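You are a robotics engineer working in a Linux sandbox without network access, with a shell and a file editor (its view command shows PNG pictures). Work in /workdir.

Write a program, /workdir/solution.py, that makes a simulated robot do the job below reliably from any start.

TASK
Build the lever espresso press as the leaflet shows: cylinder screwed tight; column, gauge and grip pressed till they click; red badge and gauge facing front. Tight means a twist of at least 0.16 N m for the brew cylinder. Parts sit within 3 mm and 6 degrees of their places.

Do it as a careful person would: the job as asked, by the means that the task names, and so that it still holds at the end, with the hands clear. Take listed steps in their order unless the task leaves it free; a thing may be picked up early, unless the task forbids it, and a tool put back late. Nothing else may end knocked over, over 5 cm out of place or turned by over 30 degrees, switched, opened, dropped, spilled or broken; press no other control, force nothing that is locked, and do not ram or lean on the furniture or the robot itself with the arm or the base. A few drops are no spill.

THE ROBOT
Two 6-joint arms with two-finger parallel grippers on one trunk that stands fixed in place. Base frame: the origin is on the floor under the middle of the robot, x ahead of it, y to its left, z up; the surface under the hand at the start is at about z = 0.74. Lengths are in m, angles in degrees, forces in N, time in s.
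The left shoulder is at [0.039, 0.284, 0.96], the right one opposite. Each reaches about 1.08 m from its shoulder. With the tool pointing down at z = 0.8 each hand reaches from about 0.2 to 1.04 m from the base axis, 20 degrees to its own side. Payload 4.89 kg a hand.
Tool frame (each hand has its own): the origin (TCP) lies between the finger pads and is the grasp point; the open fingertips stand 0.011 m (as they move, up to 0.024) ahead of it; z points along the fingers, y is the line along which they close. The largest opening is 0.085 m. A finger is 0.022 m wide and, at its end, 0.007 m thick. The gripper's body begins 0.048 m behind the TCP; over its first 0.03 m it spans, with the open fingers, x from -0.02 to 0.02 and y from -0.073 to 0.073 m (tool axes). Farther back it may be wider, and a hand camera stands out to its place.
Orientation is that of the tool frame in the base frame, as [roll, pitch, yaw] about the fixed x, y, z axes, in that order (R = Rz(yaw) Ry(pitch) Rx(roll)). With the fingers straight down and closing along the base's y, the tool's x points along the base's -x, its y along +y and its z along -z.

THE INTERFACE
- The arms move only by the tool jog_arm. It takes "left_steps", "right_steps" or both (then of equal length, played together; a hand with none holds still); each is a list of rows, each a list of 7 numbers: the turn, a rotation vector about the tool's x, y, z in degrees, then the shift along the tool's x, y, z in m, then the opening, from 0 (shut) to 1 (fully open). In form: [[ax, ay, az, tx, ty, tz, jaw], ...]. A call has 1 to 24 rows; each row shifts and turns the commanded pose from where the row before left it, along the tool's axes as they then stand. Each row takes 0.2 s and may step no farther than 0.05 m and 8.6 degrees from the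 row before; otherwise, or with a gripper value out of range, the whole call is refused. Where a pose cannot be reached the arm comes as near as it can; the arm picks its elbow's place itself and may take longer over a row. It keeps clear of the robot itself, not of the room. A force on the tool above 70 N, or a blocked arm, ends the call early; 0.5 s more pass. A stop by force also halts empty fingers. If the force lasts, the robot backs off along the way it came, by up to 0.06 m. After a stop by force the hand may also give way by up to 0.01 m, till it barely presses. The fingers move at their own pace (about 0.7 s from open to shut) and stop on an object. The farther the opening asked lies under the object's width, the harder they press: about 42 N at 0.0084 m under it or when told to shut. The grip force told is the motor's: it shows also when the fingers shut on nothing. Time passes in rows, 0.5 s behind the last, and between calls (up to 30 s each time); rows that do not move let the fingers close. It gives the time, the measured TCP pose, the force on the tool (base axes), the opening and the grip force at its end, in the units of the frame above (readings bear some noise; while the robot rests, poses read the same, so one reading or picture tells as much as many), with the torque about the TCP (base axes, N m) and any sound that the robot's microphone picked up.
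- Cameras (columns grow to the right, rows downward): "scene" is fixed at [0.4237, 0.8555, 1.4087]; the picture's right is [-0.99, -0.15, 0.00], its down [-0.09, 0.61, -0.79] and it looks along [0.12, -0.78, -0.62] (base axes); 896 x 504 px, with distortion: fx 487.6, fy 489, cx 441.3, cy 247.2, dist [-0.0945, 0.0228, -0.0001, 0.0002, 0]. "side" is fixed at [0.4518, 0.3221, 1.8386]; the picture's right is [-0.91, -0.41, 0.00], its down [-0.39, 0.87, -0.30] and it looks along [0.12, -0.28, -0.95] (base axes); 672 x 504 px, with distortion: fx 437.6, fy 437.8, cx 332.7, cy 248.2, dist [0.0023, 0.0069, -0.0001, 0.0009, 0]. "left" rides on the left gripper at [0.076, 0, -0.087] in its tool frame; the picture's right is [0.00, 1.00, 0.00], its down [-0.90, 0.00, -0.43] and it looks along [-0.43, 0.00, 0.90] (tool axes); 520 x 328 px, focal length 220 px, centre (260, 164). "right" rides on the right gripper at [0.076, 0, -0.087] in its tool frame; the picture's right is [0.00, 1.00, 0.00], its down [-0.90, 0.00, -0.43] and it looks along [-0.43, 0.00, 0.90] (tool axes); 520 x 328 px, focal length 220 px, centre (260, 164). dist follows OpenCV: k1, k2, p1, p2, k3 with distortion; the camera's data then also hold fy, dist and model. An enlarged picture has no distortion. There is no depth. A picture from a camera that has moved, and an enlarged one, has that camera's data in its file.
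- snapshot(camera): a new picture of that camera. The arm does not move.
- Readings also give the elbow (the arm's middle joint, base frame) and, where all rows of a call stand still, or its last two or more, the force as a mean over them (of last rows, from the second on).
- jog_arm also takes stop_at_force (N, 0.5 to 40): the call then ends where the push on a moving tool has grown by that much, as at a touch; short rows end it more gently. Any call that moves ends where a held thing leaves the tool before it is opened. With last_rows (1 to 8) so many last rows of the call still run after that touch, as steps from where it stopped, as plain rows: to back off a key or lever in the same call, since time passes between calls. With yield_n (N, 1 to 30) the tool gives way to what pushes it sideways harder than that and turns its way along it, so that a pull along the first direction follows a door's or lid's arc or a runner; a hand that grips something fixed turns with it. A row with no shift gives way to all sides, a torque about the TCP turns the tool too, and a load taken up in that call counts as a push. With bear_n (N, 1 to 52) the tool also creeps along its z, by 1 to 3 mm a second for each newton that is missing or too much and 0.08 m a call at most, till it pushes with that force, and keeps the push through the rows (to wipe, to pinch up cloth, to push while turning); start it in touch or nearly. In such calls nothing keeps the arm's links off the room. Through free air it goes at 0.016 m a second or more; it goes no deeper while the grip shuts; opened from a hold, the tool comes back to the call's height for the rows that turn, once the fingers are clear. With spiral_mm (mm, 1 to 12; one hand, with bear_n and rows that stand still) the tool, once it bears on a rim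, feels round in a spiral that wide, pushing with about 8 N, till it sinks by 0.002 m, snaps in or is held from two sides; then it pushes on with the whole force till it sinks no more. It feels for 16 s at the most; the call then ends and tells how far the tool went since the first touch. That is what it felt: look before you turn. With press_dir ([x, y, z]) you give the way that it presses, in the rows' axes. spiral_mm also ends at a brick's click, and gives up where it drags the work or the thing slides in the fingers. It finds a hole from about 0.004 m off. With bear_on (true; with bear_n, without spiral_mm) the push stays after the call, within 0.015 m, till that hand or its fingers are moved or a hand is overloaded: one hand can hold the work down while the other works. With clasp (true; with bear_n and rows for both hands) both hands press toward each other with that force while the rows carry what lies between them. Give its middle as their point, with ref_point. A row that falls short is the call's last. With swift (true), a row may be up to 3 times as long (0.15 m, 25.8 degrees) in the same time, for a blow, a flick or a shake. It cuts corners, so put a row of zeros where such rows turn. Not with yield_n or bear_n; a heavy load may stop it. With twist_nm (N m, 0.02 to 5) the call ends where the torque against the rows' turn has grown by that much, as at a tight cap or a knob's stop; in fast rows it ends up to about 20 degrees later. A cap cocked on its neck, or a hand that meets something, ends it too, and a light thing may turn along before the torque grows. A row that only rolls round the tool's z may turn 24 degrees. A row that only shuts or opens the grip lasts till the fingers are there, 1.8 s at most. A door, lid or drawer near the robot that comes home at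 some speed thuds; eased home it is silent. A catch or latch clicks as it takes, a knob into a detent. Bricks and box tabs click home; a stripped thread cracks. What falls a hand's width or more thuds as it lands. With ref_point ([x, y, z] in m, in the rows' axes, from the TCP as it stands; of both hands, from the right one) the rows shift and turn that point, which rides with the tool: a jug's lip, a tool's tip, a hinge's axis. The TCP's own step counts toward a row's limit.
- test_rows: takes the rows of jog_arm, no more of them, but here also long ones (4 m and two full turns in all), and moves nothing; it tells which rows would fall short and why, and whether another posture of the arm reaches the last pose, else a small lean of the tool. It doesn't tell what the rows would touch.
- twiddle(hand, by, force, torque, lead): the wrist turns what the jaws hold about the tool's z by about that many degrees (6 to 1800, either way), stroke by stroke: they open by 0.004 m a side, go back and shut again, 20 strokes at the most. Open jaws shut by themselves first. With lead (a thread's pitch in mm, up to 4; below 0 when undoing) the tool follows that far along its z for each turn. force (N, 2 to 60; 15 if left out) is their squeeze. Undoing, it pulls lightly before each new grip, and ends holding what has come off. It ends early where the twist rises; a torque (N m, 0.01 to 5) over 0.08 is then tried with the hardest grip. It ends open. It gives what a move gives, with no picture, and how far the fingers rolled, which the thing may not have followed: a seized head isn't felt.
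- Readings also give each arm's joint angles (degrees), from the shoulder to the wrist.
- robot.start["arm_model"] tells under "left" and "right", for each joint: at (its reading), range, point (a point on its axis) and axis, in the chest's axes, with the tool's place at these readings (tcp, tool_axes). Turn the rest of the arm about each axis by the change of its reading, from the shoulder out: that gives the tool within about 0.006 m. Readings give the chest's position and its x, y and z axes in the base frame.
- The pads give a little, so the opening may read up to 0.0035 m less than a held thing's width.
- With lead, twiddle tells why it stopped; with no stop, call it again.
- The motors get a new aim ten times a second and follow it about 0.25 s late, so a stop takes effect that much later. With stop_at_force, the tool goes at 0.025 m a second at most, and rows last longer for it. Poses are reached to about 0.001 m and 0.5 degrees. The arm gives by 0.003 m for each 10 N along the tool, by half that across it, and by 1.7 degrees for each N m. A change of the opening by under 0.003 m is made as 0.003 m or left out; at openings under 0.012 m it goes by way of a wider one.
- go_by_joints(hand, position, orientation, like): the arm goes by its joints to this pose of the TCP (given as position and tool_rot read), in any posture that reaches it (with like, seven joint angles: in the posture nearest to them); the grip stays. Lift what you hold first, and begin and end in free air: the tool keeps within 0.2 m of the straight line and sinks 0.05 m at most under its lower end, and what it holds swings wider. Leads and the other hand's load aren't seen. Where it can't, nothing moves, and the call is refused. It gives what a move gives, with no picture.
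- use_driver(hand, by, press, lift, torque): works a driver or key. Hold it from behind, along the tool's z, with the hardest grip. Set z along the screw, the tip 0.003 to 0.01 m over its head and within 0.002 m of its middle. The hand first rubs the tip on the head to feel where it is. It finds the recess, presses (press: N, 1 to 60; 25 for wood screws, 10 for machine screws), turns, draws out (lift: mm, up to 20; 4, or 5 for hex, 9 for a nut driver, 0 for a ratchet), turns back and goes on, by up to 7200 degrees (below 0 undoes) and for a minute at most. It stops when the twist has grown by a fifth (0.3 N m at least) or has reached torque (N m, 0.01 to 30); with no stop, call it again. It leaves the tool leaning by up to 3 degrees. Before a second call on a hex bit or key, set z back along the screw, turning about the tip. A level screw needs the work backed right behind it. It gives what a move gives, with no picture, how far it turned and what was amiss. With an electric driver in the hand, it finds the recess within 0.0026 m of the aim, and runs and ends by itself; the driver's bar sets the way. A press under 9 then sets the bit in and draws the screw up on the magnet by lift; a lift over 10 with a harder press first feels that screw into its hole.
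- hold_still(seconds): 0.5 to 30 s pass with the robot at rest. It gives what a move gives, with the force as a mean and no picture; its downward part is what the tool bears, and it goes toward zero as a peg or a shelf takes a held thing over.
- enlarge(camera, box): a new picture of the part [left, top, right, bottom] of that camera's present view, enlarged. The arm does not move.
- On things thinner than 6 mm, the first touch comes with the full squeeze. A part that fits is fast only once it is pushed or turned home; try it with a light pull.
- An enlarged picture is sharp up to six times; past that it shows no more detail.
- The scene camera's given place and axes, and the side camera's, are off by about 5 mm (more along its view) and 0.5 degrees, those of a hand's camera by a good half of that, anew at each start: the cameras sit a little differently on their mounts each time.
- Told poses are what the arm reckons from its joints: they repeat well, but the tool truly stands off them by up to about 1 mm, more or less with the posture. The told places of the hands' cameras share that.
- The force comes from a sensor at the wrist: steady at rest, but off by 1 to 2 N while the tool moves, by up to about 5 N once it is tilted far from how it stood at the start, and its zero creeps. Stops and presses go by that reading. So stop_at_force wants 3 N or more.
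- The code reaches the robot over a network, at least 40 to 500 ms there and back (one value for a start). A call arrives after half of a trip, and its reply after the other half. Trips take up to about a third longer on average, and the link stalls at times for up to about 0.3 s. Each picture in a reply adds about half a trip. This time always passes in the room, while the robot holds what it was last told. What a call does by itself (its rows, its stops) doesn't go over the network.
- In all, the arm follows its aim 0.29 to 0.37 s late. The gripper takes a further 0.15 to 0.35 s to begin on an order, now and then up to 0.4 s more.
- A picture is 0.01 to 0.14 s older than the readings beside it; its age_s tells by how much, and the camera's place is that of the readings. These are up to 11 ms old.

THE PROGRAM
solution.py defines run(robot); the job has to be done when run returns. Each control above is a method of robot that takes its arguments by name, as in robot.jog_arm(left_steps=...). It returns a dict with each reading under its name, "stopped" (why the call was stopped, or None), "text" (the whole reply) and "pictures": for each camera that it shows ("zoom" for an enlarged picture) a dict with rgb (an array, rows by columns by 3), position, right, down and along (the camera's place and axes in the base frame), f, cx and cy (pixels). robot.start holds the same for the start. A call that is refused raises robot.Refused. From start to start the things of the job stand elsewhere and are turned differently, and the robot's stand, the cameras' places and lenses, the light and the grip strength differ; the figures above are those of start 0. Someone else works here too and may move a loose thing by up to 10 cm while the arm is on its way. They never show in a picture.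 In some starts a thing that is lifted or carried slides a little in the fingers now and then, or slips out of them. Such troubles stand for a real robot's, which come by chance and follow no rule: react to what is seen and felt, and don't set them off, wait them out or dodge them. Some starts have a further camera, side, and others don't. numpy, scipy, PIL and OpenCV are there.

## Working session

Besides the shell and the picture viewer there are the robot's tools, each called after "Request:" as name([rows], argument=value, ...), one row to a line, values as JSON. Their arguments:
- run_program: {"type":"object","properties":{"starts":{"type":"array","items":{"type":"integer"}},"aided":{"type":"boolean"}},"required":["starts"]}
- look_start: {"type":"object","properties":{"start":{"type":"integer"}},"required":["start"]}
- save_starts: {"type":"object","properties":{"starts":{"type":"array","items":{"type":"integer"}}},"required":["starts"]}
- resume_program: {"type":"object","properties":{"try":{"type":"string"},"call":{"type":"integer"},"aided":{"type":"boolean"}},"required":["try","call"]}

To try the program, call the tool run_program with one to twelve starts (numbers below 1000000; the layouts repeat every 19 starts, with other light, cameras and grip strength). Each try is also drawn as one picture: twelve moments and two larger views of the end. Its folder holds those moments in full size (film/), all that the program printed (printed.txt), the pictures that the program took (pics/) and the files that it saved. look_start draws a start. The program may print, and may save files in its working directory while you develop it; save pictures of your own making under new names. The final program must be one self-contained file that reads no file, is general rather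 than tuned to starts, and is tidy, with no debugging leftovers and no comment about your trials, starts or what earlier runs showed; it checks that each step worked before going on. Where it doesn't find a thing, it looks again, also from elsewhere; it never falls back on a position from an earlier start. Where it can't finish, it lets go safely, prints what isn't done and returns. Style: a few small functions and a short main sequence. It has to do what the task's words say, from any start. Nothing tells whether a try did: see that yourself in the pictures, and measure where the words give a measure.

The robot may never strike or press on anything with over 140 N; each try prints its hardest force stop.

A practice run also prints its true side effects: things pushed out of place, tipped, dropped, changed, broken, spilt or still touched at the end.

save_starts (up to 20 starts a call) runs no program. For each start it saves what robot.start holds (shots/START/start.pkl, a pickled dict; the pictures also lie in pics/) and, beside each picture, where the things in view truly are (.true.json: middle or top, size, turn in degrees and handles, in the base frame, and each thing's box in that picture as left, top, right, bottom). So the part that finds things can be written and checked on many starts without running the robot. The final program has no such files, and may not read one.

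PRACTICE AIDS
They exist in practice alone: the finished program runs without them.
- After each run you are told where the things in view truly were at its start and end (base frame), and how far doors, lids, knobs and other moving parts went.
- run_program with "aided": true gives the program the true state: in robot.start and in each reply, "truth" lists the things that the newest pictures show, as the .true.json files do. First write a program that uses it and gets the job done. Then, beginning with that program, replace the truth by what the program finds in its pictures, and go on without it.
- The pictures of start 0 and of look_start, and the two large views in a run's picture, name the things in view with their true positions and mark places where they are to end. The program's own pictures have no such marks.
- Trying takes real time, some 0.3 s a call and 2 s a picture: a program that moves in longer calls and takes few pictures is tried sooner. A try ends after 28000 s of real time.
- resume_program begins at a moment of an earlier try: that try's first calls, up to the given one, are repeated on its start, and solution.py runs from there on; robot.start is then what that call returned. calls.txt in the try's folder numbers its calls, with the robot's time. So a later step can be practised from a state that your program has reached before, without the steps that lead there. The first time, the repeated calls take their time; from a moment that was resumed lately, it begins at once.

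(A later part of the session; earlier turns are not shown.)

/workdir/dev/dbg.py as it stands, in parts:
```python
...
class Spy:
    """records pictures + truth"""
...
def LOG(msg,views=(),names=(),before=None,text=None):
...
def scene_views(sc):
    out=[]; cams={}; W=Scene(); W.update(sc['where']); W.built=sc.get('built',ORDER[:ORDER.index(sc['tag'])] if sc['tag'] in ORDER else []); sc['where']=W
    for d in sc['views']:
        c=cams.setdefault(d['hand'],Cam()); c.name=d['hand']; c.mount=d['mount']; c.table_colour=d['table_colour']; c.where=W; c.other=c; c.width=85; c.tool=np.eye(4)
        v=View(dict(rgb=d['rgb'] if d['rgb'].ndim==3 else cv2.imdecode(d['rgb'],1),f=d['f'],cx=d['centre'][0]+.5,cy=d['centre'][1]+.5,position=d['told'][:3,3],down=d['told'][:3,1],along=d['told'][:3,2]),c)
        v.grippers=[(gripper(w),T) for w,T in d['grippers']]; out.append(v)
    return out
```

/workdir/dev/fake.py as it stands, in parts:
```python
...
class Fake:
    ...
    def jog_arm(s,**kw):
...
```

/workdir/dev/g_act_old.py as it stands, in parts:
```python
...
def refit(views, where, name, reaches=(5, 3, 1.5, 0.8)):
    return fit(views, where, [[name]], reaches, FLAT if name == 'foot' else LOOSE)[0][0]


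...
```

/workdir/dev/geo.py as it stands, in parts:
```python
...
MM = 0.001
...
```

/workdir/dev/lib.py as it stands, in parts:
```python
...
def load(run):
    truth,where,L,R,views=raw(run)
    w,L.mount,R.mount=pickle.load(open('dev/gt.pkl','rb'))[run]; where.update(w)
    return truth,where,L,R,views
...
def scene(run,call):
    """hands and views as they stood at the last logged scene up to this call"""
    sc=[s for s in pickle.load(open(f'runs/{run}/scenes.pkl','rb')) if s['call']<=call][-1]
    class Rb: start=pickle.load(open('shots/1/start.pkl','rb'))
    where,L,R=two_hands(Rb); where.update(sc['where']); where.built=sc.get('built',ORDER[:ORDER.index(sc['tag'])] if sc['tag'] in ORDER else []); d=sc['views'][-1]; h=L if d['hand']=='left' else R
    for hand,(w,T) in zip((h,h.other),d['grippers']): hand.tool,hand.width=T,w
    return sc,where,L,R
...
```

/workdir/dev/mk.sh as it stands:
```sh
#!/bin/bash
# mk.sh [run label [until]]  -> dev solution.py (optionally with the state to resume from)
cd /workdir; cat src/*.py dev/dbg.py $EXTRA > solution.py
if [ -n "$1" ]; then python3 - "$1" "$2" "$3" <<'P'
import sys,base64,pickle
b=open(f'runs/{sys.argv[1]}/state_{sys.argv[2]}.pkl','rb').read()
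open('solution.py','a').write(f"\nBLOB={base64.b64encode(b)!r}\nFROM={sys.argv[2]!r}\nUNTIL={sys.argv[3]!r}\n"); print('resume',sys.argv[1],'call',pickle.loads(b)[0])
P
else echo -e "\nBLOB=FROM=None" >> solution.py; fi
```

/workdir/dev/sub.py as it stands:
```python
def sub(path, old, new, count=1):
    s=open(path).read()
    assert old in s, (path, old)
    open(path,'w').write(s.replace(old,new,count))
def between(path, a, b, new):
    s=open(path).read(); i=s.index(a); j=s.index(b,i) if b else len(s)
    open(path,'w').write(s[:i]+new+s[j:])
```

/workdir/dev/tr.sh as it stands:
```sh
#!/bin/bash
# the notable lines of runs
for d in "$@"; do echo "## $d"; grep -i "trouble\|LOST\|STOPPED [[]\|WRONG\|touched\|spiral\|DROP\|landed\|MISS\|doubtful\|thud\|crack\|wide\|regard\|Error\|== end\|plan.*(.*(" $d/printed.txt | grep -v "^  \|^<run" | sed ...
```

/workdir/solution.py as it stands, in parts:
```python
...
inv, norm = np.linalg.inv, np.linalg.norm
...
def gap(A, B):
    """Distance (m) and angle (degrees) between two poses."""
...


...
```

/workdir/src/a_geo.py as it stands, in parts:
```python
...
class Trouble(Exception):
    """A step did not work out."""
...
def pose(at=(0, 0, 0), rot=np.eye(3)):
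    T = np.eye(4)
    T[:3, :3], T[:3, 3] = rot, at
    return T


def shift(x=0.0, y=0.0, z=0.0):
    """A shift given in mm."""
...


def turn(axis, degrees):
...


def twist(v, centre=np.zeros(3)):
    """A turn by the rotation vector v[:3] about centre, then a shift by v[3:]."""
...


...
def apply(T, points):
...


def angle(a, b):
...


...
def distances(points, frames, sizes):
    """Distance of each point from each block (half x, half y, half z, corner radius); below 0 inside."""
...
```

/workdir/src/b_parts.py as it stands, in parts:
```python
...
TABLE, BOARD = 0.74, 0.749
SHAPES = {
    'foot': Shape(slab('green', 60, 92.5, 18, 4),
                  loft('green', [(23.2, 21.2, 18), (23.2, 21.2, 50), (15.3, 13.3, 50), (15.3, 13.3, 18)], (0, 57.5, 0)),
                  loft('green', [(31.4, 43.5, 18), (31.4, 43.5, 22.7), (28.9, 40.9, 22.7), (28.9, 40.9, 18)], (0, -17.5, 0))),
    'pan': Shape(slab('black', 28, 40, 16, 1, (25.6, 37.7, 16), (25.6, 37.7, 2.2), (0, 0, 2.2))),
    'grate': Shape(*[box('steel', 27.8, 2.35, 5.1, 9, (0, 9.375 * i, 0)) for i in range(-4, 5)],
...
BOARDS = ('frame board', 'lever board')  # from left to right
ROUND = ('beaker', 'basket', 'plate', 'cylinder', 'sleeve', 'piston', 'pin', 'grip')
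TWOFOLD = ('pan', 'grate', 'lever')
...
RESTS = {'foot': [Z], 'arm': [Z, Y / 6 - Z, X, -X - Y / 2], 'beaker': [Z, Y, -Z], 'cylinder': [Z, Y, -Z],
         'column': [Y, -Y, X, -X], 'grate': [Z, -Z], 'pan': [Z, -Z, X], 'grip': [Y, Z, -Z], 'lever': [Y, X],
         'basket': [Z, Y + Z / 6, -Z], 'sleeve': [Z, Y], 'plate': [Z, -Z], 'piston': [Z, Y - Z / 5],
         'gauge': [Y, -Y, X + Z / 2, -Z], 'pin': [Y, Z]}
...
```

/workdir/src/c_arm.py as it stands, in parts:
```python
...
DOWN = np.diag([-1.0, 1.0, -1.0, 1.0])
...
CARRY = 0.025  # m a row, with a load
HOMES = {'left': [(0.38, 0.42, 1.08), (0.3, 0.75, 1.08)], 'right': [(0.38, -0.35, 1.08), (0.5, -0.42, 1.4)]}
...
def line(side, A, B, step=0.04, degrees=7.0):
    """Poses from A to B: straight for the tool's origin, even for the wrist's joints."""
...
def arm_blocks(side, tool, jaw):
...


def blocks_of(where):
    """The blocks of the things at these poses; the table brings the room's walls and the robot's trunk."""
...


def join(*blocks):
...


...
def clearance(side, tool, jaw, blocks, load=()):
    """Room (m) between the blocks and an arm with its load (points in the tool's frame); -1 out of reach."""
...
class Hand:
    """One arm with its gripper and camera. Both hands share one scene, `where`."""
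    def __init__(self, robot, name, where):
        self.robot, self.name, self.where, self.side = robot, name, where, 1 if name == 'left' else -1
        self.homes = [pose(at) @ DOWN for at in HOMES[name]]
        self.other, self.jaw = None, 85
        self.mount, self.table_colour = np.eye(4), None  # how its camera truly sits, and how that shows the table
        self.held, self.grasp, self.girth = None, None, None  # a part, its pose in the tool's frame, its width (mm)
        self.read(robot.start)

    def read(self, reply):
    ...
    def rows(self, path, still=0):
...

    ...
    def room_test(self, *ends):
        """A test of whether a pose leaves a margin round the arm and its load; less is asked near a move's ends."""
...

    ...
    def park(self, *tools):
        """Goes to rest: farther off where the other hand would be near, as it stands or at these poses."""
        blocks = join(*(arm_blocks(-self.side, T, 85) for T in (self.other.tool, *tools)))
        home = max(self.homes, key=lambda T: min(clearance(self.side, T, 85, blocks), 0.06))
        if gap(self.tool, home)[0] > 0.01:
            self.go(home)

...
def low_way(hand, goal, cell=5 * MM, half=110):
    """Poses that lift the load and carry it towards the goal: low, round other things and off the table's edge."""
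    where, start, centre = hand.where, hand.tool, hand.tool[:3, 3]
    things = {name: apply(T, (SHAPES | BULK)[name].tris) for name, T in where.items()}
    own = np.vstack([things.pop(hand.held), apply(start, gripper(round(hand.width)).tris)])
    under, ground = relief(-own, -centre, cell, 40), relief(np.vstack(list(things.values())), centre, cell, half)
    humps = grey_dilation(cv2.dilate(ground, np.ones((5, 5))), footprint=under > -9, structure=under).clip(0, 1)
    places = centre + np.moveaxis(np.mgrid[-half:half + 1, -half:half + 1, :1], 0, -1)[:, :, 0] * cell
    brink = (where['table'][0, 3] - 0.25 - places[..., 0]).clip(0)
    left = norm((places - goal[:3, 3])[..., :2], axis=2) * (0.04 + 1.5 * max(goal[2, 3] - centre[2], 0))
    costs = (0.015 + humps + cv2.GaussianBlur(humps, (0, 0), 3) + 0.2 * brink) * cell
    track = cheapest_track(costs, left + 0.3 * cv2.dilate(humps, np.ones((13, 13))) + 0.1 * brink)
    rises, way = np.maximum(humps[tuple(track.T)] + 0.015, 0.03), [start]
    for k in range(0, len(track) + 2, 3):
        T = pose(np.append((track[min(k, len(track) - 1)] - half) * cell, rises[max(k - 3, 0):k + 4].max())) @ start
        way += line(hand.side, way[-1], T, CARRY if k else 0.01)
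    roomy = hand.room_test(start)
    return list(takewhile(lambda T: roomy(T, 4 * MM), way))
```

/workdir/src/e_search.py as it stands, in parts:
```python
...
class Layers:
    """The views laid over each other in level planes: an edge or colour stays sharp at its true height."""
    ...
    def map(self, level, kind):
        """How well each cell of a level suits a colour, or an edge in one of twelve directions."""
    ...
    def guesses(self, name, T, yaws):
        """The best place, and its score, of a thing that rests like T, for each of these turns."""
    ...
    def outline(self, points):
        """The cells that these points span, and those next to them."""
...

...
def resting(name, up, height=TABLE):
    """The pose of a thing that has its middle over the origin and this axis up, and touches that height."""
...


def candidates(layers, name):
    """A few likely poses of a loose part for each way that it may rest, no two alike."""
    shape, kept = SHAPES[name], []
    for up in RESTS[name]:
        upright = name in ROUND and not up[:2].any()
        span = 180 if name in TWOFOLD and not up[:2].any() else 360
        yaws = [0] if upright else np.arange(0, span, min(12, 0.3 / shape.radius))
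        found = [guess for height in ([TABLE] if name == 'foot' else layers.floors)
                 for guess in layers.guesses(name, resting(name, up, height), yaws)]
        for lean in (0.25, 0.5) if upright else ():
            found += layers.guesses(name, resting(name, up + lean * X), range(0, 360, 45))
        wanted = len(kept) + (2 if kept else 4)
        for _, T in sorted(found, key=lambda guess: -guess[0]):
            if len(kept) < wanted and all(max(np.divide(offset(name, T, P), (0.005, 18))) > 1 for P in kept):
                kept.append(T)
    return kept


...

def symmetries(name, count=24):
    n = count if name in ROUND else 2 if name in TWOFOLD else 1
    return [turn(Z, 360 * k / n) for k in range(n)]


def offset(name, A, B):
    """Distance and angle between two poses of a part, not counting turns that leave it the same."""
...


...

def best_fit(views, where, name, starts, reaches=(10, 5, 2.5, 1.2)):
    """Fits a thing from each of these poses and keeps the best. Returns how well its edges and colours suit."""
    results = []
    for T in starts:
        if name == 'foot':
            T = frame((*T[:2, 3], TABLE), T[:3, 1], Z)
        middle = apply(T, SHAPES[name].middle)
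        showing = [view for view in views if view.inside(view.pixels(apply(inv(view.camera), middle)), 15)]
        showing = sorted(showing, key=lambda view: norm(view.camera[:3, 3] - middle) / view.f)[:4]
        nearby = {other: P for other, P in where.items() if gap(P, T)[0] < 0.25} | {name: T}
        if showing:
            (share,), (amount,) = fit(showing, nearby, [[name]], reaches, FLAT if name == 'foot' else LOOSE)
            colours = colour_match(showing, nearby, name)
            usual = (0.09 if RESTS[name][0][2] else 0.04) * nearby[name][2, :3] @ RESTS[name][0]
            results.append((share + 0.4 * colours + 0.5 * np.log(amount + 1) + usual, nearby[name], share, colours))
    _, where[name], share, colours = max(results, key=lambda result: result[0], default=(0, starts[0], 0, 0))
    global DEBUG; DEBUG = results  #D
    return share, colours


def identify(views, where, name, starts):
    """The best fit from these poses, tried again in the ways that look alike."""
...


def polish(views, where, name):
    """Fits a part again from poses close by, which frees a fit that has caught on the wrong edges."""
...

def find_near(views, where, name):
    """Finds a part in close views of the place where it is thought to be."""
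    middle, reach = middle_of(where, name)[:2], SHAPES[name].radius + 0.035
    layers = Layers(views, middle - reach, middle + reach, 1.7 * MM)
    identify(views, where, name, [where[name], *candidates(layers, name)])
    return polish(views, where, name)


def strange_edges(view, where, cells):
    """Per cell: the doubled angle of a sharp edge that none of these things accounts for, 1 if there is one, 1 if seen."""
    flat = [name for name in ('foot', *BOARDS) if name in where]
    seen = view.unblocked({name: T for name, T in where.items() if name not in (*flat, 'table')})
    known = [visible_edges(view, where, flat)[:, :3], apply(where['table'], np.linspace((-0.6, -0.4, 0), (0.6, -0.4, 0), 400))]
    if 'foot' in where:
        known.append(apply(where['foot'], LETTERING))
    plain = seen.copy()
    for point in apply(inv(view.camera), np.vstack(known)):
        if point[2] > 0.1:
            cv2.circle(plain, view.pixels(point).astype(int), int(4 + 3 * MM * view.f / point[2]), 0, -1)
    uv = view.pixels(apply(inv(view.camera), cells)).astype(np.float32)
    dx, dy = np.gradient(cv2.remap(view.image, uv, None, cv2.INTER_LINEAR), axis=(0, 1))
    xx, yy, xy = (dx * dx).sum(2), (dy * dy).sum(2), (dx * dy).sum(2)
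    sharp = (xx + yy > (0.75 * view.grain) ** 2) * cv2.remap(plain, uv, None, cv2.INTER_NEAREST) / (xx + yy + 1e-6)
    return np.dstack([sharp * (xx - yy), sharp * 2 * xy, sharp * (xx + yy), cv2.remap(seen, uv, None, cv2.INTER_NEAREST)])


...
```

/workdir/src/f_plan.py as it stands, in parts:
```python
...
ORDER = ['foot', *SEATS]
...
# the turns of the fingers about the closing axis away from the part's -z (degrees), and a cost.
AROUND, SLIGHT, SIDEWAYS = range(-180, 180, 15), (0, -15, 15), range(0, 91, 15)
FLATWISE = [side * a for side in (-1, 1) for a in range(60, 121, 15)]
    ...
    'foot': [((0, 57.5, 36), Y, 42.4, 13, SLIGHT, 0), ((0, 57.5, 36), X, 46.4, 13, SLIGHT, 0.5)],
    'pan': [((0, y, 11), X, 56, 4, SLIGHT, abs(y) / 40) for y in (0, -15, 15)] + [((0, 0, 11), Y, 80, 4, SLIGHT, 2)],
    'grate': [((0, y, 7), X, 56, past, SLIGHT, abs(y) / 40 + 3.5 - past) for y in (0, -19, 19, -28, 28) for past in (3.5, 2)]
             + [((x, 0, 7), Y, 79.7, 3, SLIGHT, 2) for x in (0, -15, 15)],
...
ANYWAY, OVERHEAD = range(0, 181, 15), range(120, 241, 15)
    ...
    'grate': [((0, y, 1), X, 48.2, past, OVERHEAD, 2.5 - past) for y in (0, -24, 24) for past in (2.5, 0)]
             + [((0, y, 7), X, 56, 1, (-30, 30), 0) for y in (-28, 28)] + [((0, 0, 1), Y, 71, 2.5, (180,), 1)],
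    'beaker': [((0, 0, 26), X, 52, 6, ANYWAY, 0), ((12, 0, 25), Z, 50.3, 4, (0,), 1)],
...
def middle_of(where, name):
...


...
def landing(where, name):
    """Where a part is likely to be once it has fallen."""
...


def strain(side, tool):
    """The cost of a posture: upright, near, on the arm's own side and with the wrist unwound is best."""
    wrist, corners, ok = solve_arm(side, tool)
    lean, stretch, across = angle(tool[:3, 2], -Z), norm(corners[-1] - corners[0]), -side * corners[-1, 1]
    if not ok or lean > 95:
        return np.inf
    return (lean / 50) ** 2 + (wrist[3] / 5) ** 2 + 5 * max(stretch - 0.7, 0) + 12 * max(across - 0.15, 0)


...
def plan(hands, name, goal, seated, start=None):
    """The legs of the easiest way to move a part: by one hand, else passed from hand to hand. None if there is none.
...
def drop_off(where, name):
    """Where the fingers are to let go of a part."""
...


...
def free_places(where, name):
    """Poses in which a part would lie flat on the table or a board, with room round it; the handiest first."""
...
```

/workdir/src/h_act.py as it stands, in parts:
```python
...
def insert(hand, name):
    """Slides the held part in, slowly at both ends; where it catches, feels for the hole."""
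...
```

View /tmp/m2.png

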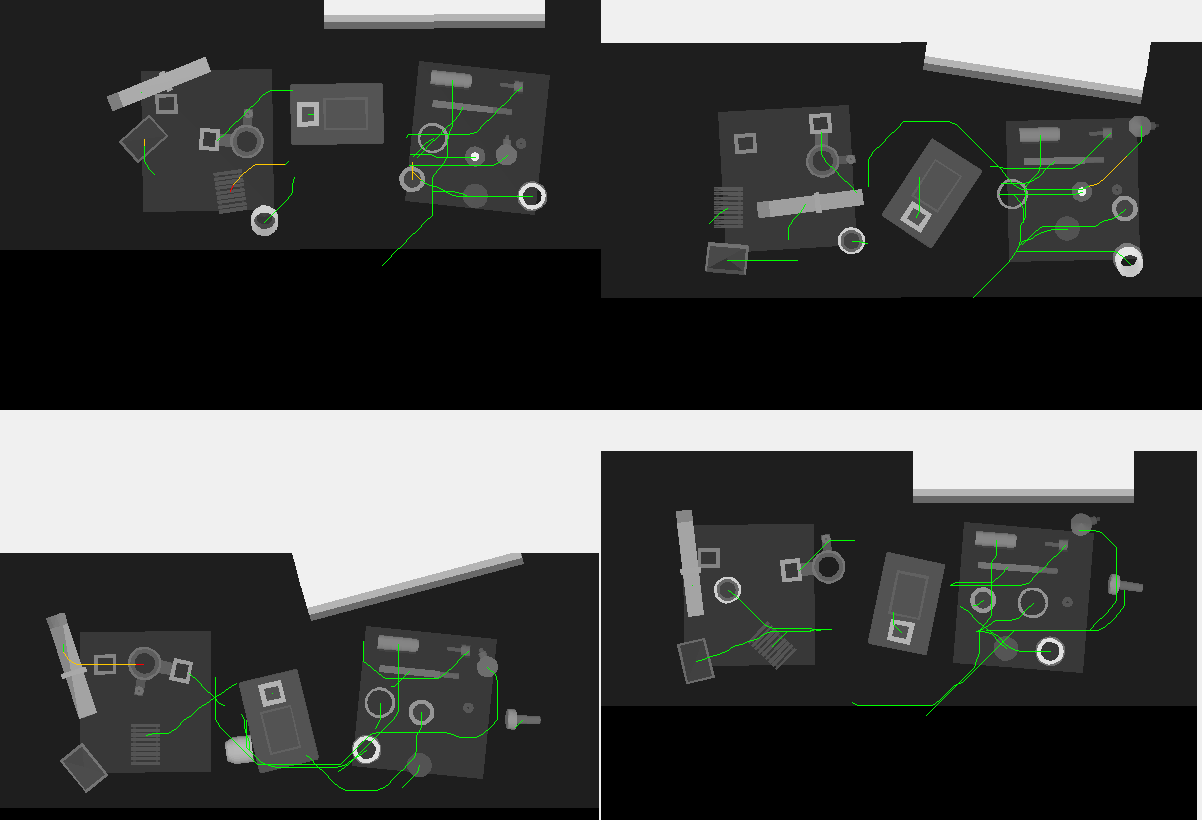

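```bash
cd /workdir && export OMP_NUM_THREADS=1 OPENBLAS_NUM_THREADS=1; python3 - <<'E'
import sys; sys.path.insert(0,'dev')
from sub import *
sub('src/c_arm.py',"+ 0.2 * brink) * cell","+ 2 * brink) * cell")
sub('src/c_arm.py',"+ 0.1 * brink)","+ 0.5 * brink)")
sub('src/c_arm.py',"""    rises, way = np.maximum(humps[tuple(track.T)] + 0.015, 0.03), [start]
    for k in range(0, len(track) + 2, 3):
        T = pose(np.append((track[min(k, len(track) - 1)] - half) * cell, rises[max(k - 3, 0):k + 4].max())) @ start
        way += line(hand.side, way[-1], T, CARRY if k else 0.01)
    roomy = hand.room_test(start)
    return list(takewhile(lambda T: roomy(T, 4 * MM), way))
""","""    rises, way = np.maximum(humps[tuple(track.T)] + 0.015, 0.03), [start]
    for k in range(0, len(track) + 3, 4):
        T = pose(np.append((track[min(k, len(track) - 1)] - half) * cell, rises[max(k - 4, 0):k + 5].max())) @ start
        way += line(hand.side, way[-1], T, 0.03 if k else 0.0101)
    roomy = hand.room_test(start)
    return [start, *takewhile(lambda T: roomy(T, 4 * MM if norm((T - start)[:2, 3]) > cell else -2 * MM), way[1:])]
""")
sub('src/f_plan.py',"12 * max(across","40 * max(across")
sub('src/f_plan.py',"""    'pan': [((0, y, 11), X, 56, 4, SLIGHT, abs(y) / 40) for y in (0, -15, 15)] + [((0, 0, 11), Y, 80, 4, SLIGHT, 2)],
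    'grate': [((0, y, 7), X, 56, past, SLIGHT, abs""","""    'pan': [((0, y, 11), X, 56, 4, LEANING, abs(y) / 40) for y in (0, -15, 15)] + [((0, 0, 11), Y, 80, 4, LEANING, 2)],
    'grate': [((0, y, 7), X, 56, past, LEANING, abs""")
sub('src/f_plan.py',"AROUND, SLIGHT, SIDEWAYS = range(-180, 180, 15), (0, -15, 15), range(0, 91, 15)","AROUND, SLIGHT, LEANING, SIDEWAYS = range(-180, 180, 15), (0, -15, 15), range(-30, 31, 15), range(0, 91, 15)")
E
cat > /tmp/t.py <<'E'
exec(open('dev/lib.py').read())
for side in(1,-1):
    T=[pose((x,side*y,.78))@turn(Z,a)@DOWN for x in(.3,.42,.6) for y in(.1,.2,.3) for a in(0,90)]
    B=[arm_blocks(-side,t,60) for t in T]; res=[]
    for h in product((.3,.38,.5,.65),(.3,.35,.42,.5,.6,.75)[:6 if side>0 else 3],(1.08,1.25)):
        H=pose((h[0],h[1]*side,h[2]))@DOWN; r=np.array([clearance(side,H,85,b) for b in B]); res.append((np.minimum(r,.06).mean(),h,r.reshape(3,3,2).min(2).ravel()*100))
    for r in sorted(res,key=lambda r:-r[0])[:3]+[r for r in res if r[1]==(.38,.42 if side>0 else .35,1.08)]: print(side,r[1],r[2].round())
E
timeout 300 python3 /tmp/t.py
```

```text
1 (0.3, 0.3, 1.25) [20. 17. 17. 23. 18. 16. 27. 23. 23.]
1 (0.3, 0.35, 1.25) [23. 18. 17. 26. 21. 17. 32. 27. 24.]
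1 (0.3, 0.5, 1.25) [15. 11.  8. 17. 13. 10. 22. 19. 20.]
1 (0.38, 0.42, 1.08) [20. 11.  4. 19. 10.  3. 27. 19. 13.]
-1 (0.3, 0.3, 1.25) [20. 17. 17. 23. 18. 16. 27. 23. 23.]
-1 (0.3, 0.35, 1.25) [23. 18. 17. 26. 21. 17. 32. 27. 24.]
-1 (0.38, 0.3, 1.25) [20. 17. 17. 21. 17. 16. 25. 20. 19.]
-1 (0.38, 0.35, 1.08) [14.  6.  3. 13.  5.  0. 21. 14.  9.]
```

```bash
cd /workdir && export OMP_NUM_THREADS=1 OPENBLAS_NUM_THREADS=1; sed -i 's/r=np.array(\[clearance(side,H,85,b) for b in B\])/b=arm_blocks(side,H,85); r=np.array([clearance(-side,t,60,b) for t in T])/; s/for y in(.1,.2,.3)/for y in(.1,.2,.35)/; s/(1.08,1.25))/(1.08,1.25,1.35))/' /tmp/t.py; timeout 300 python3 /tmp/t.py
```

```text
1 (0.3, 0.3, 1.35) [  13.    7.    6.   22.   18.   16.   30.   28. -100.]
1 (0.38, 0.3, 1.25) [  14.    7.    6.   20.   16.   15.   25.   21. -100.]
1 (0.38, 0.3, 1.35) [  14.    7.    6.   22.   18.   17.   32.   29. -100.]
1 (0.38, 0.42, 1.08) [  13.    4.    2.   19.   10.   -1.   26.   19. -100.]
-1 (0.3, 0.3, 1.35) [  13.    7.    6.   22.   18.   16.   30.   28. -100.]
-1 (0.38, 0.3, 1.25) [  14.    7.    6.   20.   16.   15.   25.   21. -100.]
-1 (0.38, 0.3, 1.35) [  14.    7.    6.   22.   18.   17.   32.   29. -100.]
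-1 (0.38, 0.35, 1.08) [  13.    5.    3.   13.    5.   -2.   20.   14. -100.]
```

```bash
cd /workdir && export OMP_NUM_THREADS=1 OPENBLAS_NUM_THREADS=1; python3 - <<'E'
import sys; sys.path.insert(0,'dev')
from sub import *
between('src/c_arm.py',"HOMES =","TRUNK =","")
sub('src/c_arm.py',"[pose(at) @ DOWN for at in HOMES[name]]","[pose((0.38, y, z)) @ DOWN for y, z in ((0.42 if name == 'left' else -0.35, 1.08), (0.3 * self.side, 1.27))]")
between('src/c_arm.py',"        \"\"\"Goes to rest: farther","        if gap(self.tool, home)",'''        """Goes to rest: higher up where the other hand would be near, as it stands or at these poses."""
        home = max(self.homes, key=lambda home: min(0.06, *(
            clearance(-self.side, T, 85, arm_blocks(self.side, home, 85)) for T in (self.other.tool, *tools))))
''')
between('src/e_search.py',"def candidates(","def symmetries(",'''def distinct(name, guesses, count, kept=()):
    """Adds the poses of the best guesses to those kept, no two alike."""
    kept, wanted = list(kept), len(kept) + count
    for _, T in sorted(guesses, key=lambda guess: -guess[0]):
        if len(kept) < wanted and all(max(np.divide(offset(name, T, P), (0.005, 18))) > 1 for P in kept):
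            kept.append(T)
    return kept


def yaws_of(name, up):
    """The turns about the vertical that tell the poses of a part with this axis up apart."""
    upright = not up[:2].any()
    span = 180 if name in TWOFOLD and upright else 360
    return [0] if name in ROUND and upright else np.arange(0, span, min(12, 0.3 / SHAPES[name].radius))


def candidates(layers, name):
    """A few likely poses of a loose part for each way that it may rest."""
    kept = []
    for up in RESTS[name]:
        found = [guess for height in ([TABLE] if name == 'foot' else layers.floors)
                 for guess in layers.guesses(name, resting(name, up, height), yaws_of(name, up))]
        for lean in (0.25, 0.5) if name in ROUND and not up[:2].any() else ():
            found += layers.guesses(name, resting(name, up + lean * X), range(0, 360, 45))
        kept = distinct(name, found, 2 if kept else 4, kept)
    return kept


def odd_candidates(layers, name):
    """Likely poses of a part that leans on something or lies on top of it, any way up."""
    sweep = 1 if name in ROUND else 180 if name in TWOFOLD else 360
    ups = [(turn(Z, a) @ turn(Y, b))[:3, 2] for b in range(0, 181, 20)
           for a in np.arange(0, sweep, 22.5 / max(np.sin(np.radians(b)), 0.01))]
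    return distinct(name, [guess for up, height in product(ups, (BOARD - 0.003, BOARD + 0.012, BOARD + 0.027))
                           for guess in layers.guesses(name, resting(name, up, height), yaws_of(name, up))], 16)


def look_alikes(name, T):
    """The poses in which a part has nearly the same outline."""
    point, axis, step = {'gauge': (Z * 38 * MM, Y, 20), 'column': (0 * Z, Z, 90),
                         'grate': (Z * 7 * MM, X, 180)}.get(name, (SHAPES[name].middle, X, 180))
    return [T @ shift(y=y) @ twist(np.r_[np.radians(a) * axis, 0, 0, 0], point)
            for a in range(0, 360, step) for y in ((0, -9.4, 9.4) if name == 'grate' else (0,))]


''')
sub('src/e_search.py',"""def best_fit(views""","""def sunk(where, name):
    \"\"\"How deep (m) a part would reach into the table or a board.\"\"\"
    frames, sizes = blocks_of({other: where[other] for other in ('table', *BOARDS) if other in where})
    floors = sizes[:, :2].min(1) > 0.12
    return -distances(apply(where[name], SHAPES[name].hull), frames[floors], sizes[floors]).min()


def best_fit(views""")
sub('src/e_search.py',"""            results.append((share""","""            usual -= 80 * np.clip(sunk(where | nearby, name) - 2 * MM, 0, 4 * MM)
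            results.append((share""")
between('src/e_search.py',"def find_near(","def strange_edges",'''def find_near(views, where, name):
    """Finds a part in close views of the place where it is thought to be."""
    middle, reach = middle_of(where, name)[:2], SHAPES[name].radius + 0.035
    layers = Layers(views, middle - reach, middle + reach, 1.7 * MM)
    share, colours = identify(views, where, name, [where[name], *candidates(layers, name)])
    if 0.25 < share < 0.62 and colours > 0.15 and name != 'foot':
        identify(views, where, name, [where[name], *odd_candidates(layers, name)])
    return polish(views, where, name)


''')
E
cat > dev/refit.py <<'E'
# refit.py run name [first last]: find_near again on the logged inspections
exec(open('dev/lib.py').read())
run,name=sys.argv[1:3]; lo,hi=map(int,sys.argv[3:5]) if len(sys.argv)>3 else (0,9999)
for sc in pickle.load(open(f'runs/{run}/scenes.pkl','rb')):
    if sc['names'][0]==name and sc['msg'].startswith('inspect') and lo<=sc['call']<=hi:
        vs=scene_views(sc); W=sc['where']; t0=time.time(); q=find_near(vs,W,name); t=sc['truth'][name]
        print(sc['call'],sc['msg'][8:],'->',np.round(q,2),'err',(middle_of(W,name)-t['centre'])*1000,f"tilt {angle(W[name][:3,2],Z):.0f}/{t['tilt']} sunk {sunk(W,name)*1000:.1f} {time.time()-t0:.0f}s",flush=True)
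E
(timeout 400 python3 dev/refit.py 027_start8 grate 170 345 > /tmp/a.txt 2>&1 & (timeout 200 python3 dev/refit.py 027_start8 grate 495 520;  timeout 200 python3 dev/refit.py 027_start6 beaker 250 285) > /tmp/b.txt 2>&1; wait); cat /tmp/a.txt /tmp/b.txt
```

```text
174 0.38 0.52 -> [0.55 0.64] err [ 10.32 -19.02  30.59] tilt 57/142 sunk -13.4 11s
184 0.47 0.48 -> [0.78 0.45] err [ 2.65  0.04 -4.52] tilt 38/142 sunk 2.1 4s
223 0.50 0.47 -> [0.83 0.54] err [-0.2  -0.34 -0.96] tilt 142/142 sunk 0.8 12s
227 0.48 0.49 -> [0.84 0.52] err [-0.4  -0.21 -0.37] tilt 142/142 sunk 0.1 4s
231 0.34 0.50 -> [0.83 0.59] err [-0.51  0.39 -0.52] tilt 142/142 sunk 0.1 11s
241 0.29 0.48 -> [0.84 0.92] err [52.39  1.89  6.89] tilt 88/142 sunk 6.7 10s
280 0.40 0.49 -> [0.66 0.59] err [  2.74  -1.68 -10.53] tilt 37/142 sunk 4.5 11s
284 0.23 0.44 -> [0.5 0.7] err [32.84 -7.41 18.77] tilt 57/142 sunk -3.8 11s
294 0.35 0.35 -> [0.89 0.82] err [  7.35 -10.23  43.86] tilt 124/142 sunk -28.8 10s
304 0.48 0.48 -> [0.78 0.49] err [ 2.88 -0.01 -4.77] tilt 38/142 sunk 2.2 4s
343 0.37 0.53 -> [0.69 0.56] err [ 3.39 -1.14 -9.78] tilt 37/142 sunk 4.5 11s
500 0.81 0.49 -> [0.86 0.54] err [-0.46  0.55 -0.23] tilt 180/180 sunk 1.0 4s
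504 0.77 0.52 -> [0.84 0.59] err [-0.44  0.37  0.08] tilt 180/180 sunk 0.7 4s
514 0.80 0.51 -> [0.85 0.58] err [-0.08  0.77 -0.25] tilt 180/180 sunk 1.0 4s
255 0.33 0.07 -> [0.23 0.26] err [ 593.21 -513.12  753.6 ] tilt 25/88 sunk 0.8 2s
259 0.31 0.61 -> [0.43 0.11] err [ 567.77 -763.91  754.25] tilt 0/88 sunk -5.0 2s
263 0.34 0.36 -> [0.21 0.32] err [ 570.69 -652.98  754.29] tilt 18/88 sunk -0.8 2s
274 0.14 0.25 -> [0.12 0.28] err [590.83 187.95 760.92] tilt 16/88 sunk -16.8 2s
278 0.40 0.21 -> [0.41 0.21] err [599.19 191.84 782.78] tilt 97/88 sunk -38.9 4s
```

```bash
cd /workdir && export OMP_NUM_THREADS=1 OPENBLAS_NUM_THREADS=1; python3 - <<'E'
import sys; sys.path.insert(0,'dev')
from sub import *
sub('src/e_search.py',"""            usual = (0.09 if RESTS[name][0][2] else 0.04) * nearby[name][2, :3] @ RESTS[name][0]
""","""            usual = (0.09 if RESTS[name][0][2] else 0.04) * (nearby[name][2, :3] @ RESTS[name][0]) ** 7
""")
sub('src/f_plan.py',"""+ [((0, y, 7), X, 56, 1, (-30, 30), 0) for y in (-28, 28)] + [((0, 0, 1), Y, 71, 2.5, (180,), 1)],""",
"""+ [((0, y, 7), X, 56, 1, OVERHEAD, 1) for y in (-28, 28)] + [((0, 0, 1), Y, 71, 2.5, (180,), 1)]
             + [((x, 0, 7), Y, 79.7, 1, OVERHEAD, 2) for x in (-15, 15)],""")
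E
(timeout 400 python3 dev/refit.py 027_start8 grate 180 185 > /tmp/a.txt 2>&1;  timeout 400 python3 dev/refit.py 027_start8 grate 275 345 >> /tmp/a.txt 2>&1) & 
cat > /tmp/t.py <<'E'
exec(open('dev/lib.py').read())
say=lambda p:(''.join(f"{l.hand.name[0]}({angle(l.start[:3,2],-Z):.0f},{angle(l.end[:3,2],-Z):.0f},w{l.hold.width})" for l in p) if p else 'NONE')
for call in(223,504):
    sc,where,L,R=scene('027_start8',call); L.tool,R.tool=L.homes[0],R.homes[0]
    vs=scene_views(sc); find_near(vs,sc['where'],'grate'); where['grate']=sc['where']['grate']; t0=time.time()
    p=plan((L,R),'grate',drop_off(where,'grate'),True); print(call,say(p),time.time()-t0,flush=True)
    if not p:
        for P in free_places(where,'grate'):
            a=plan((L,R),'grate',shift(z=3)@P,False); b=a and plan((L,R),'grate',drop_off(where,'grate'),True,P)
            if b: print('via',say(a),say(b)); break
        print(time.time()-t0)
E
timeout 400 python3 /tmp/t.py; wait; cat /tmp/a.txt
```

```text
223 l(22,58,w79.7)r(62,1,w56) 12.528871774673462
504 l(0,95,w48.2)r(85,1,w56) 21.44862985610962
184 0.47 0.48 -> [0.78 0.45] err [ 2.65  0.04 -4.52] tilt 38/142 sunk 2.1 4s
280 0.40 0.49 -> [0.67 0.6 ] err [ 1.27 -1.12 -5.25] tilt 144/142 sunk 4.5 13s
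284 0.23 0.44 -> [0.5  0.62] err [28.62 -7.28 21.62] tilt 123/142 sunk -4.3 11s
294 0.35 0.35 -> [0.89 0.82] err [  7.35 -10.23  43.86] tilt 124/142 sunk -28.8 10s
304 0.48 0.48 -> [0.85 0.59] err [-0.39 -0.57 -0.66] tilt 142/142 sunk 0.3 4s
343 0.37 0.53 -> [0.61 0.64] err [ 1.64 -1.97 -4.6 ] tilt 144/142 sunk 4.1 13s
```

```bash
cd /workdir && cat > dev/stress.py <<'E'

# ---- dev: let each part fall once on its way, and tell where it is found
DROPS=set(ORDER); RNG=np.random.default_rng(int(time.time())); _jog=Hand.jog; _locate=locate; ROW={n:int(RNG.integers(2,14)) for n in ORDER}; FELL=set()
def _dropping(self,path,still=0,**how):
    name=self.held
    if name in DROPS and not how and path:
        k=ROW[name]; ROW[name]-=len(path)+2
        if k<len(path):
            k=max(k,0); DROPS.discard(name); FELL.add(name); rows=self.rows(path[:k+3])
            for r in rows[k:]: r[6]=min(1,(self.width+12)/85)
            self.held=None; self.read(self.robot.jog_arm(**{self.name+'_steps':rows[:24]})); self.jaw=min(85,self.width)
            self.where[name]=self.tool@self.grasp; LOG(f'DROP row {k} of {len(path)} at {middle_of(self.where,name)}')
            self.where[name]=landing(self.where,name); raise Trouble(f'the {name} was let fall')
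    return _jog(self,path,still,**how)
Hand.jog=_dropping
def locate(hands,name):
    where=hands[0].where; t0=Spy.me.calls; before=middle_of(where,name)
    try: _locate(hands,name)
    finally:
        t=Spy.me.truth.get(name)
        if name in FELL and t:
            FELL.discard(name); LOG(f'landed {np.array(t["centre"])} went {norm((t["centre"]-before)[:2])*1000:.0f} tilt {t["tilt"]} miss {norm(middle_of(where,name)-t["centre"])*1000:.0f} calls {Spy.me.calls-t0}')
        if t and t['centre'][2]<0.7: raise SystemError('fell off')
E
EXTRA=dev/stress.py bash dev/mk.sh
```

```text
(no output)
```

Request:
run_program(starts=[9], aided=true)

```text
start 9: the program ran to its end; ended at 3688 s after 1621 calls; force stops 0; side effects: press cylinder is still touched; picture: runs/028_start9/film.png
truly, at the start (base frame, m): press foot middle [0.366, 0.044, 0.765], turned -77.0 degrees; drip pan middle [0.273, 0.435, 0.757], turned -51.0 degrees; drip grate middle [0.32, 0.31, 0.753], turned -90.0 degrees; enamel beaker middle [0.308, 0.123, 0.765], turned 8.0 degrees; brew arm middle [0.46, 0.285, 0.766], turned 168.0 degrees; press basket middle [0.384, -0.242, 0.764], turned 152.0 degrees; shower plate middle [0.279, -0.237, 0.753], turned 101.0 degrees; heat sleeve middle [0.403, -0.158, 0.764], turned -96.0 degrees; piston middle [0.37, -0.446, 0.754], turned 7.0 degrees; lever middle [0.464, -0.237, 0.759], turned -6.0 degrees; hinge pin middle [0.509, -0.316, 0.758], turned 174.0 degrees; column middle [0.477, 0.458, 0.763], turned 109.0 degrees; brew cylinder middle [0.31, -0.131, 0.777], turned -179.0 degrees; pressure gauge middle [0.484, -0.37, 0.758], turned -69.0 degrees; lever grip middle [0.521, -0.195, 0.762], turned -6.0 degrees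; press leaflet middle [0.725, -0.209, 0.873], turned -75.0 degrees
truly, at the end (base frame, m): press foot middle [0.427, 0.003, 0.765], turned -90.0 degrees; drip pan middle [0.41, 0.003, 0.766], turned -90.0 degrees; drip grate middle [0.41, 0.003, 0.773], turned -90.0 degrees; enamel beaker middle [0.41, 0.004, 0.803], turned -44.0 degrees; brew arm middle [0.44, -0.014, 0.869], turned -90.0 degrees; press basket middle [0.409, 0.002, 0.859], turned 153.0 degrees; shower plate middle [0.409, 0.003, 0.874], turned 122.0 degrees; heat sleeve middle [0.41, -0.163, 0.764], turned -100.0 degrees; piston middle [0.37, -0.446, 0.754], turned 7.0 degrees; lever middle [0.464, -0.237, 0.759], turned -6.0 degrees; hinge pin middle [0.509, -0.316, 0.758], turned 174.0 degrees; column middle [0.485, 0.002, 0.863], turned -90.0 degrees; brew cylinder middle [0.187, -0.036, 0.766], turned 0.0 degrees; pressure gauge middle [0.484, -0.37, 0.758], turned -69.0 degrees; lever grip middle [0.521, -0.195, 0.762], turned -6.0 degrees; frame board middle [0.405, 0.31, 0.757], turned -90.0 degrees
linder: inspect 0.22 0.54 moved [-14.26  -8.35   3.61] [  8.31 -20.35  37.13] vs truth [  3.5 -16.6   7.4] tilt 97
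[1431] cylinder: wide vs truth [7.4 0.3 3. ] tilt 97
[1431] cylinder: spot [ 0.22 -0.02  0.76]
[1435] cylinder: inspect 0.13 0.50 moved [-21.82  22.5    5.8 ] [ -15.92  -11.57 -138.1 ] vs truth [ 2.1 10.4  7.8] tilt 97
[1473] cylinder: wide vs truth [33.5 11.9  2. ] tilt 97
[1473] cylinder: spot [ 0.22 -0.03  0.76]
[1483] cylinder: inspect 0.21 0.52 moved [-27.84  19.33   8.54] [ -45.35  -18.12 -134.6 ] vs truth [-0.  -4.8 10.5] tilt 97
[1487] cylinder: inspect 0.21 0.41 moved [29.25 -4.   15.01] [  33.69   92.35 -124.08] vs truth [  5.1 -28.6  26.2] tilt 97
Trouble: the cylinder was not found.
[1492] cylinder: inspect 0.64 0.66 moved [-1.3   0.22 -0.03] [-0.    0.    0.19] vs truth [ 0.9 -2.3 -0.1] tilt 0
[1496] cylinder: inspect 0.22 0.00 moved [  0.87 -49.79  17.4 ] [  0.12 -25.63 -49.03] vs truth [ 202.  -136.4   28.5] tilt 97
[1502] cylinder: wide vs truth [ 167.3 -100.7   11. ] tilt 97
[1502] cylinder: spot [ 0.22 -0.03  0.76]
[1506] cylinder: inspect 0.18 0.48 moved [-23.33  19.39  15.05] [ 13.95 -21.05  42.67] vs truth [ 3.8  1.4 17. ] tilt 97
[1544] cylinder: wide vs truth [34.   6.2  2. ] tilt 97
[1544] cylinder: spot [ 0.22 -0.03  0.76]
[1554] cylinder: inspect 0.21 0.55 moved [-30.36  20.05   9.28] [ -46.98  -14.59 -136.09] vs truth [-2.4 -5.1 11.3] tilt 97
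[1558] cylinder: inspect 0.21 0.51 moved [-1.15  7.18  3.35] [4.43 3.89 2.97] vs truth [1.8 1.2 4.9] tilt 97
[1564] cylinder: wide vs truth [ 7.8 -3.4  2.1] tilt 97
[1564] cylinder: spot [ 0.22 -0.02  0.75]
[1568] cylinder: inspect 0.15 0.51 moved [-15.92  23.63  25.27] [ -21.44    0.08 -119.11] vs truth [ 5.6 18.  27.3] tilt 97
[1606] cylinder: wide vs truth [33.6 13.5  2. ] tilt 97
[1606] cylinder: spot [ 0.22 -0.03  0.75]
[1616] cylinder: inspect 0.33 0.50 moved [-25.68  20.08  13.91] [99.48 39.04 31.97] vs truth [ 1.  -2.4 15.9] tilt 97
[1620] cylinder: inspect 0.21 0.54 moved [-1.42  7.12  3.69] [ 2.4   4.65 14.94] vs truth [1.5 2.  5.2] tilt 97
Trouble: the cylinder was not found.
Traceback (most recent call last):
  File "solution.py", line 1839, in run
    build_up_to(hands, name)
    ~~~~~~~~~~~^^^^^^^^^^^^^
  File "solution.py", line 1802, in build_up_to
    raise Trouble(f'gave up after {tries} tries')
<run_path>.Trouble: gave up after 8 tries
Stopped: gave up after 8 tries. Not done: cylinder, sleeve, piston, gauge, lever, pin, grip.
[1620] == end clock 3678 cpu 840
```

```bash
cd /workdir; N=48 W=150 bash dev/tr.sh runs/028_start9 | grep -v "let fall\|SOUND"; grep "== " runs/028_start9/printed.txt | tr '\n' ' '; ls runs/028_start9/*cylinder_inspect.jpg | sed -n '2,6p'
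```

```text
## runs/028_start9
[57] explore: doubtful ['grate', 'piston']
[85] foot: DROP row 13 of 16 at [0.49 0.08 0.8 ]
[95] foot: landed [0.44 0.03 0.77] went 69 tilt 0 miss 0 calls 9
[129] pan: DROP row 6 of 20 at [0.36 0.34 0.79]
[142] pan: landed [0.33 0.38 0.76] went 50 tilt 6 miss 3 calls 8
[174] pan: spiral left 0.4 [ 0.8 -0.6  2. ] : [-0.0007, -0.0007, -0.0027] SANK
[193] grate: DROP row 5 of 16 at [0.33 0.27 0.78]
[211] grate: landed [0.33 0.29 0.75] went 24 tilt 0 miss 2 calls 10
[262] beaker: DROP row 3 of 8 at [0.35 0.13 0.79]
[277] beaker: landed [0.36 0.13 0.77] went 10 tilt 88 miss 1 calls 8
[328] column: DROP row 9 of 14 at [0.42 0.33 0.81]
[345] column: landed [0.42 0.35 0.78] went 22 tilt 85 miss 2 calls 10
[345] column: plan left(30,28) right(47,15)
[392] column: spiral left 1.7 [-4.3 -0.2  3.2] : [0.0015, 0.0006, 0.0]
[429] arm: DROP row 0 of 11 at [0.4  0.22 0.87]
[443] arm: landed [0.39 0.19 0.77] went 31 tilt 0 miss 1 calls 8
[471] arm: spiral left 27.6 [-1.8 -0.6 -0.4] 
[495] basket: DROP row 4 of 9 at [ 0.4  -0.2   0.81]
[522] basket: landed [ 0.4  -0.23  0.76] went 31 tilt 0 miss 2 calls 14
[574] plate: DROP row 13 of 16 at [ 0.47 -0.14  0.79]
[600] plate: landed [ 0.47 -0.17  0.77] went 36 tilt 0 miss 1 calls 14
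[648] cylinder: DROP row 2 of 6 at [ 0.35 -0.13  0.93]
[677] cylinder: wide vs truth [ 167.3 -136.7   11. ] tilt 97
[724] cylinder: wide vs truth [180.6 -50.3   2. ] tilt 97
[740] cylinder: wide vs truth [ 193.9 -448.3   35.5] tilt 97
[781] cylinder: wide vs truth [32.9  4.5  2. ] tilt 97
[797] cylinder: landed [ 0.19 -0.    0.77] went 212 tilt 97 miss 213 calls 137
Trouble: the cylinder was not found.
[812] cylinder: wide vs truth [ 167.3 -130.7   11. ] tilt 97
[853] cylinder: wide vs truth [33.4  7.7  2. ] tilt 97
[869] cylinder: wide vs truth [ 6.9 -0.9  9.6] tilt 97
[911] cylinder: wide vs truth [33.6 11.6  2. ] tilt 97
Trouble: the cylinder was not found.
[949] cylinder: wide vs truth [ 167.3 -123.7   11. ] tilt 97
[992] cylinder: wide vs truth [178.9 -37.    2. ] tilt 97
[1008] cylinder: wide vs truth [11.6  2.7  9. ] tilt 97
[1049] cylinder: wide vs truth [33.4 11.9  2. ] tilt 97
Trouble: the cylinder was not found.
[1085] cylinder: wide vs truth [ 167.3 -117.7   11. ] tilt 97
[70] == foot clock 178 cpu 69 [113] == pan clock 270 cpu 84 [180] == grate clock 428 cpu 112 [245] == beaker clock 558 cpu 135 [309] == column clock 673 cpu 150 [411] == arm clock 936 cpu 204 [479] == basket clock 1096 cpu 222 [554] == plate clock 1248 cpu 241 [631] == cylinder clock 1400 cpu 258 [1620] == end clock 3678 cpu 840 runs/028_start9/v0660_cylinder_inspect.jpg
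runs/028_start9/v0670_cylinder_inspect.jpg
runs/028_start9/v0683_cylinder_inspect.jpg
runs/028_start9/v0689_cylinder_inspect.jpg
runs/028_start9/v0729_cylinder_inspect.jpg
```

```bash
cd /workdir && sed -n '/== cylinder/,$p' runs/028_start9/printed.txt | head -12 | cut -c1-160; python3 -c "
import cv2,numpy as np
cv2.imwrite('/tmp/m3.png',np.vstack([cv2.imread(f'runs/028_start9/v{n}_cylinder_inspect.jpg')[:,:1040] for n in ('1558','1620')]))"
```

```text
[631] == cylinder clock 1400 cpu 258
[636] cylinder: inspect 0.88 0.61 moved [ 0.11 -0.78 -0.97] [ 0.02 -0.11 -6.37] vs truth [ 0.7 -1.3 -0.7] tilt 0
[636] cylinder: plan right(0,1)
[639] cylinder: pre-grasp 0.84 moved [-0.37  0.83  0.58] [ 0.02 -0.17 -0.03] vs truth [-0.2 -1.  -0.1] tilt 0
[646] cylinder: width 50.8 of 51.2 force [ 0.3 -0.7  1.5]
[648] cylinder: DROP row 2 of 6 at [ 0.35 -0.13  0.93]
Trouble: the cylinder was let fall.
[660] cylinder: inspect 0.61 0.58 moved [ 1.38 -0.29  0.  ] [-0.   -0.   -0.43] vs truth [ 0.5 -3.1 -0. ] tilt 0
[670] cylinder: inspect 0.42 0.00 moved [  9.08 -65.59  15.95] [  9.47 -24.29   3.53] vs truth [ 218.8 -179.3   27. ] tilt 97
[677] cylinder: wide vs truth [ 167.3 -136.7   11. ] tilt 97
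[677] cylinder: spot [0.22 0.01 0.76]
[683] cylinder: inspect 0.19 0.51 moved [-31.27  14.9   13.36] [ -42.34   -4.68 -126.49] vs truth [-0.8 -5.1 15.4] tilt 97
```

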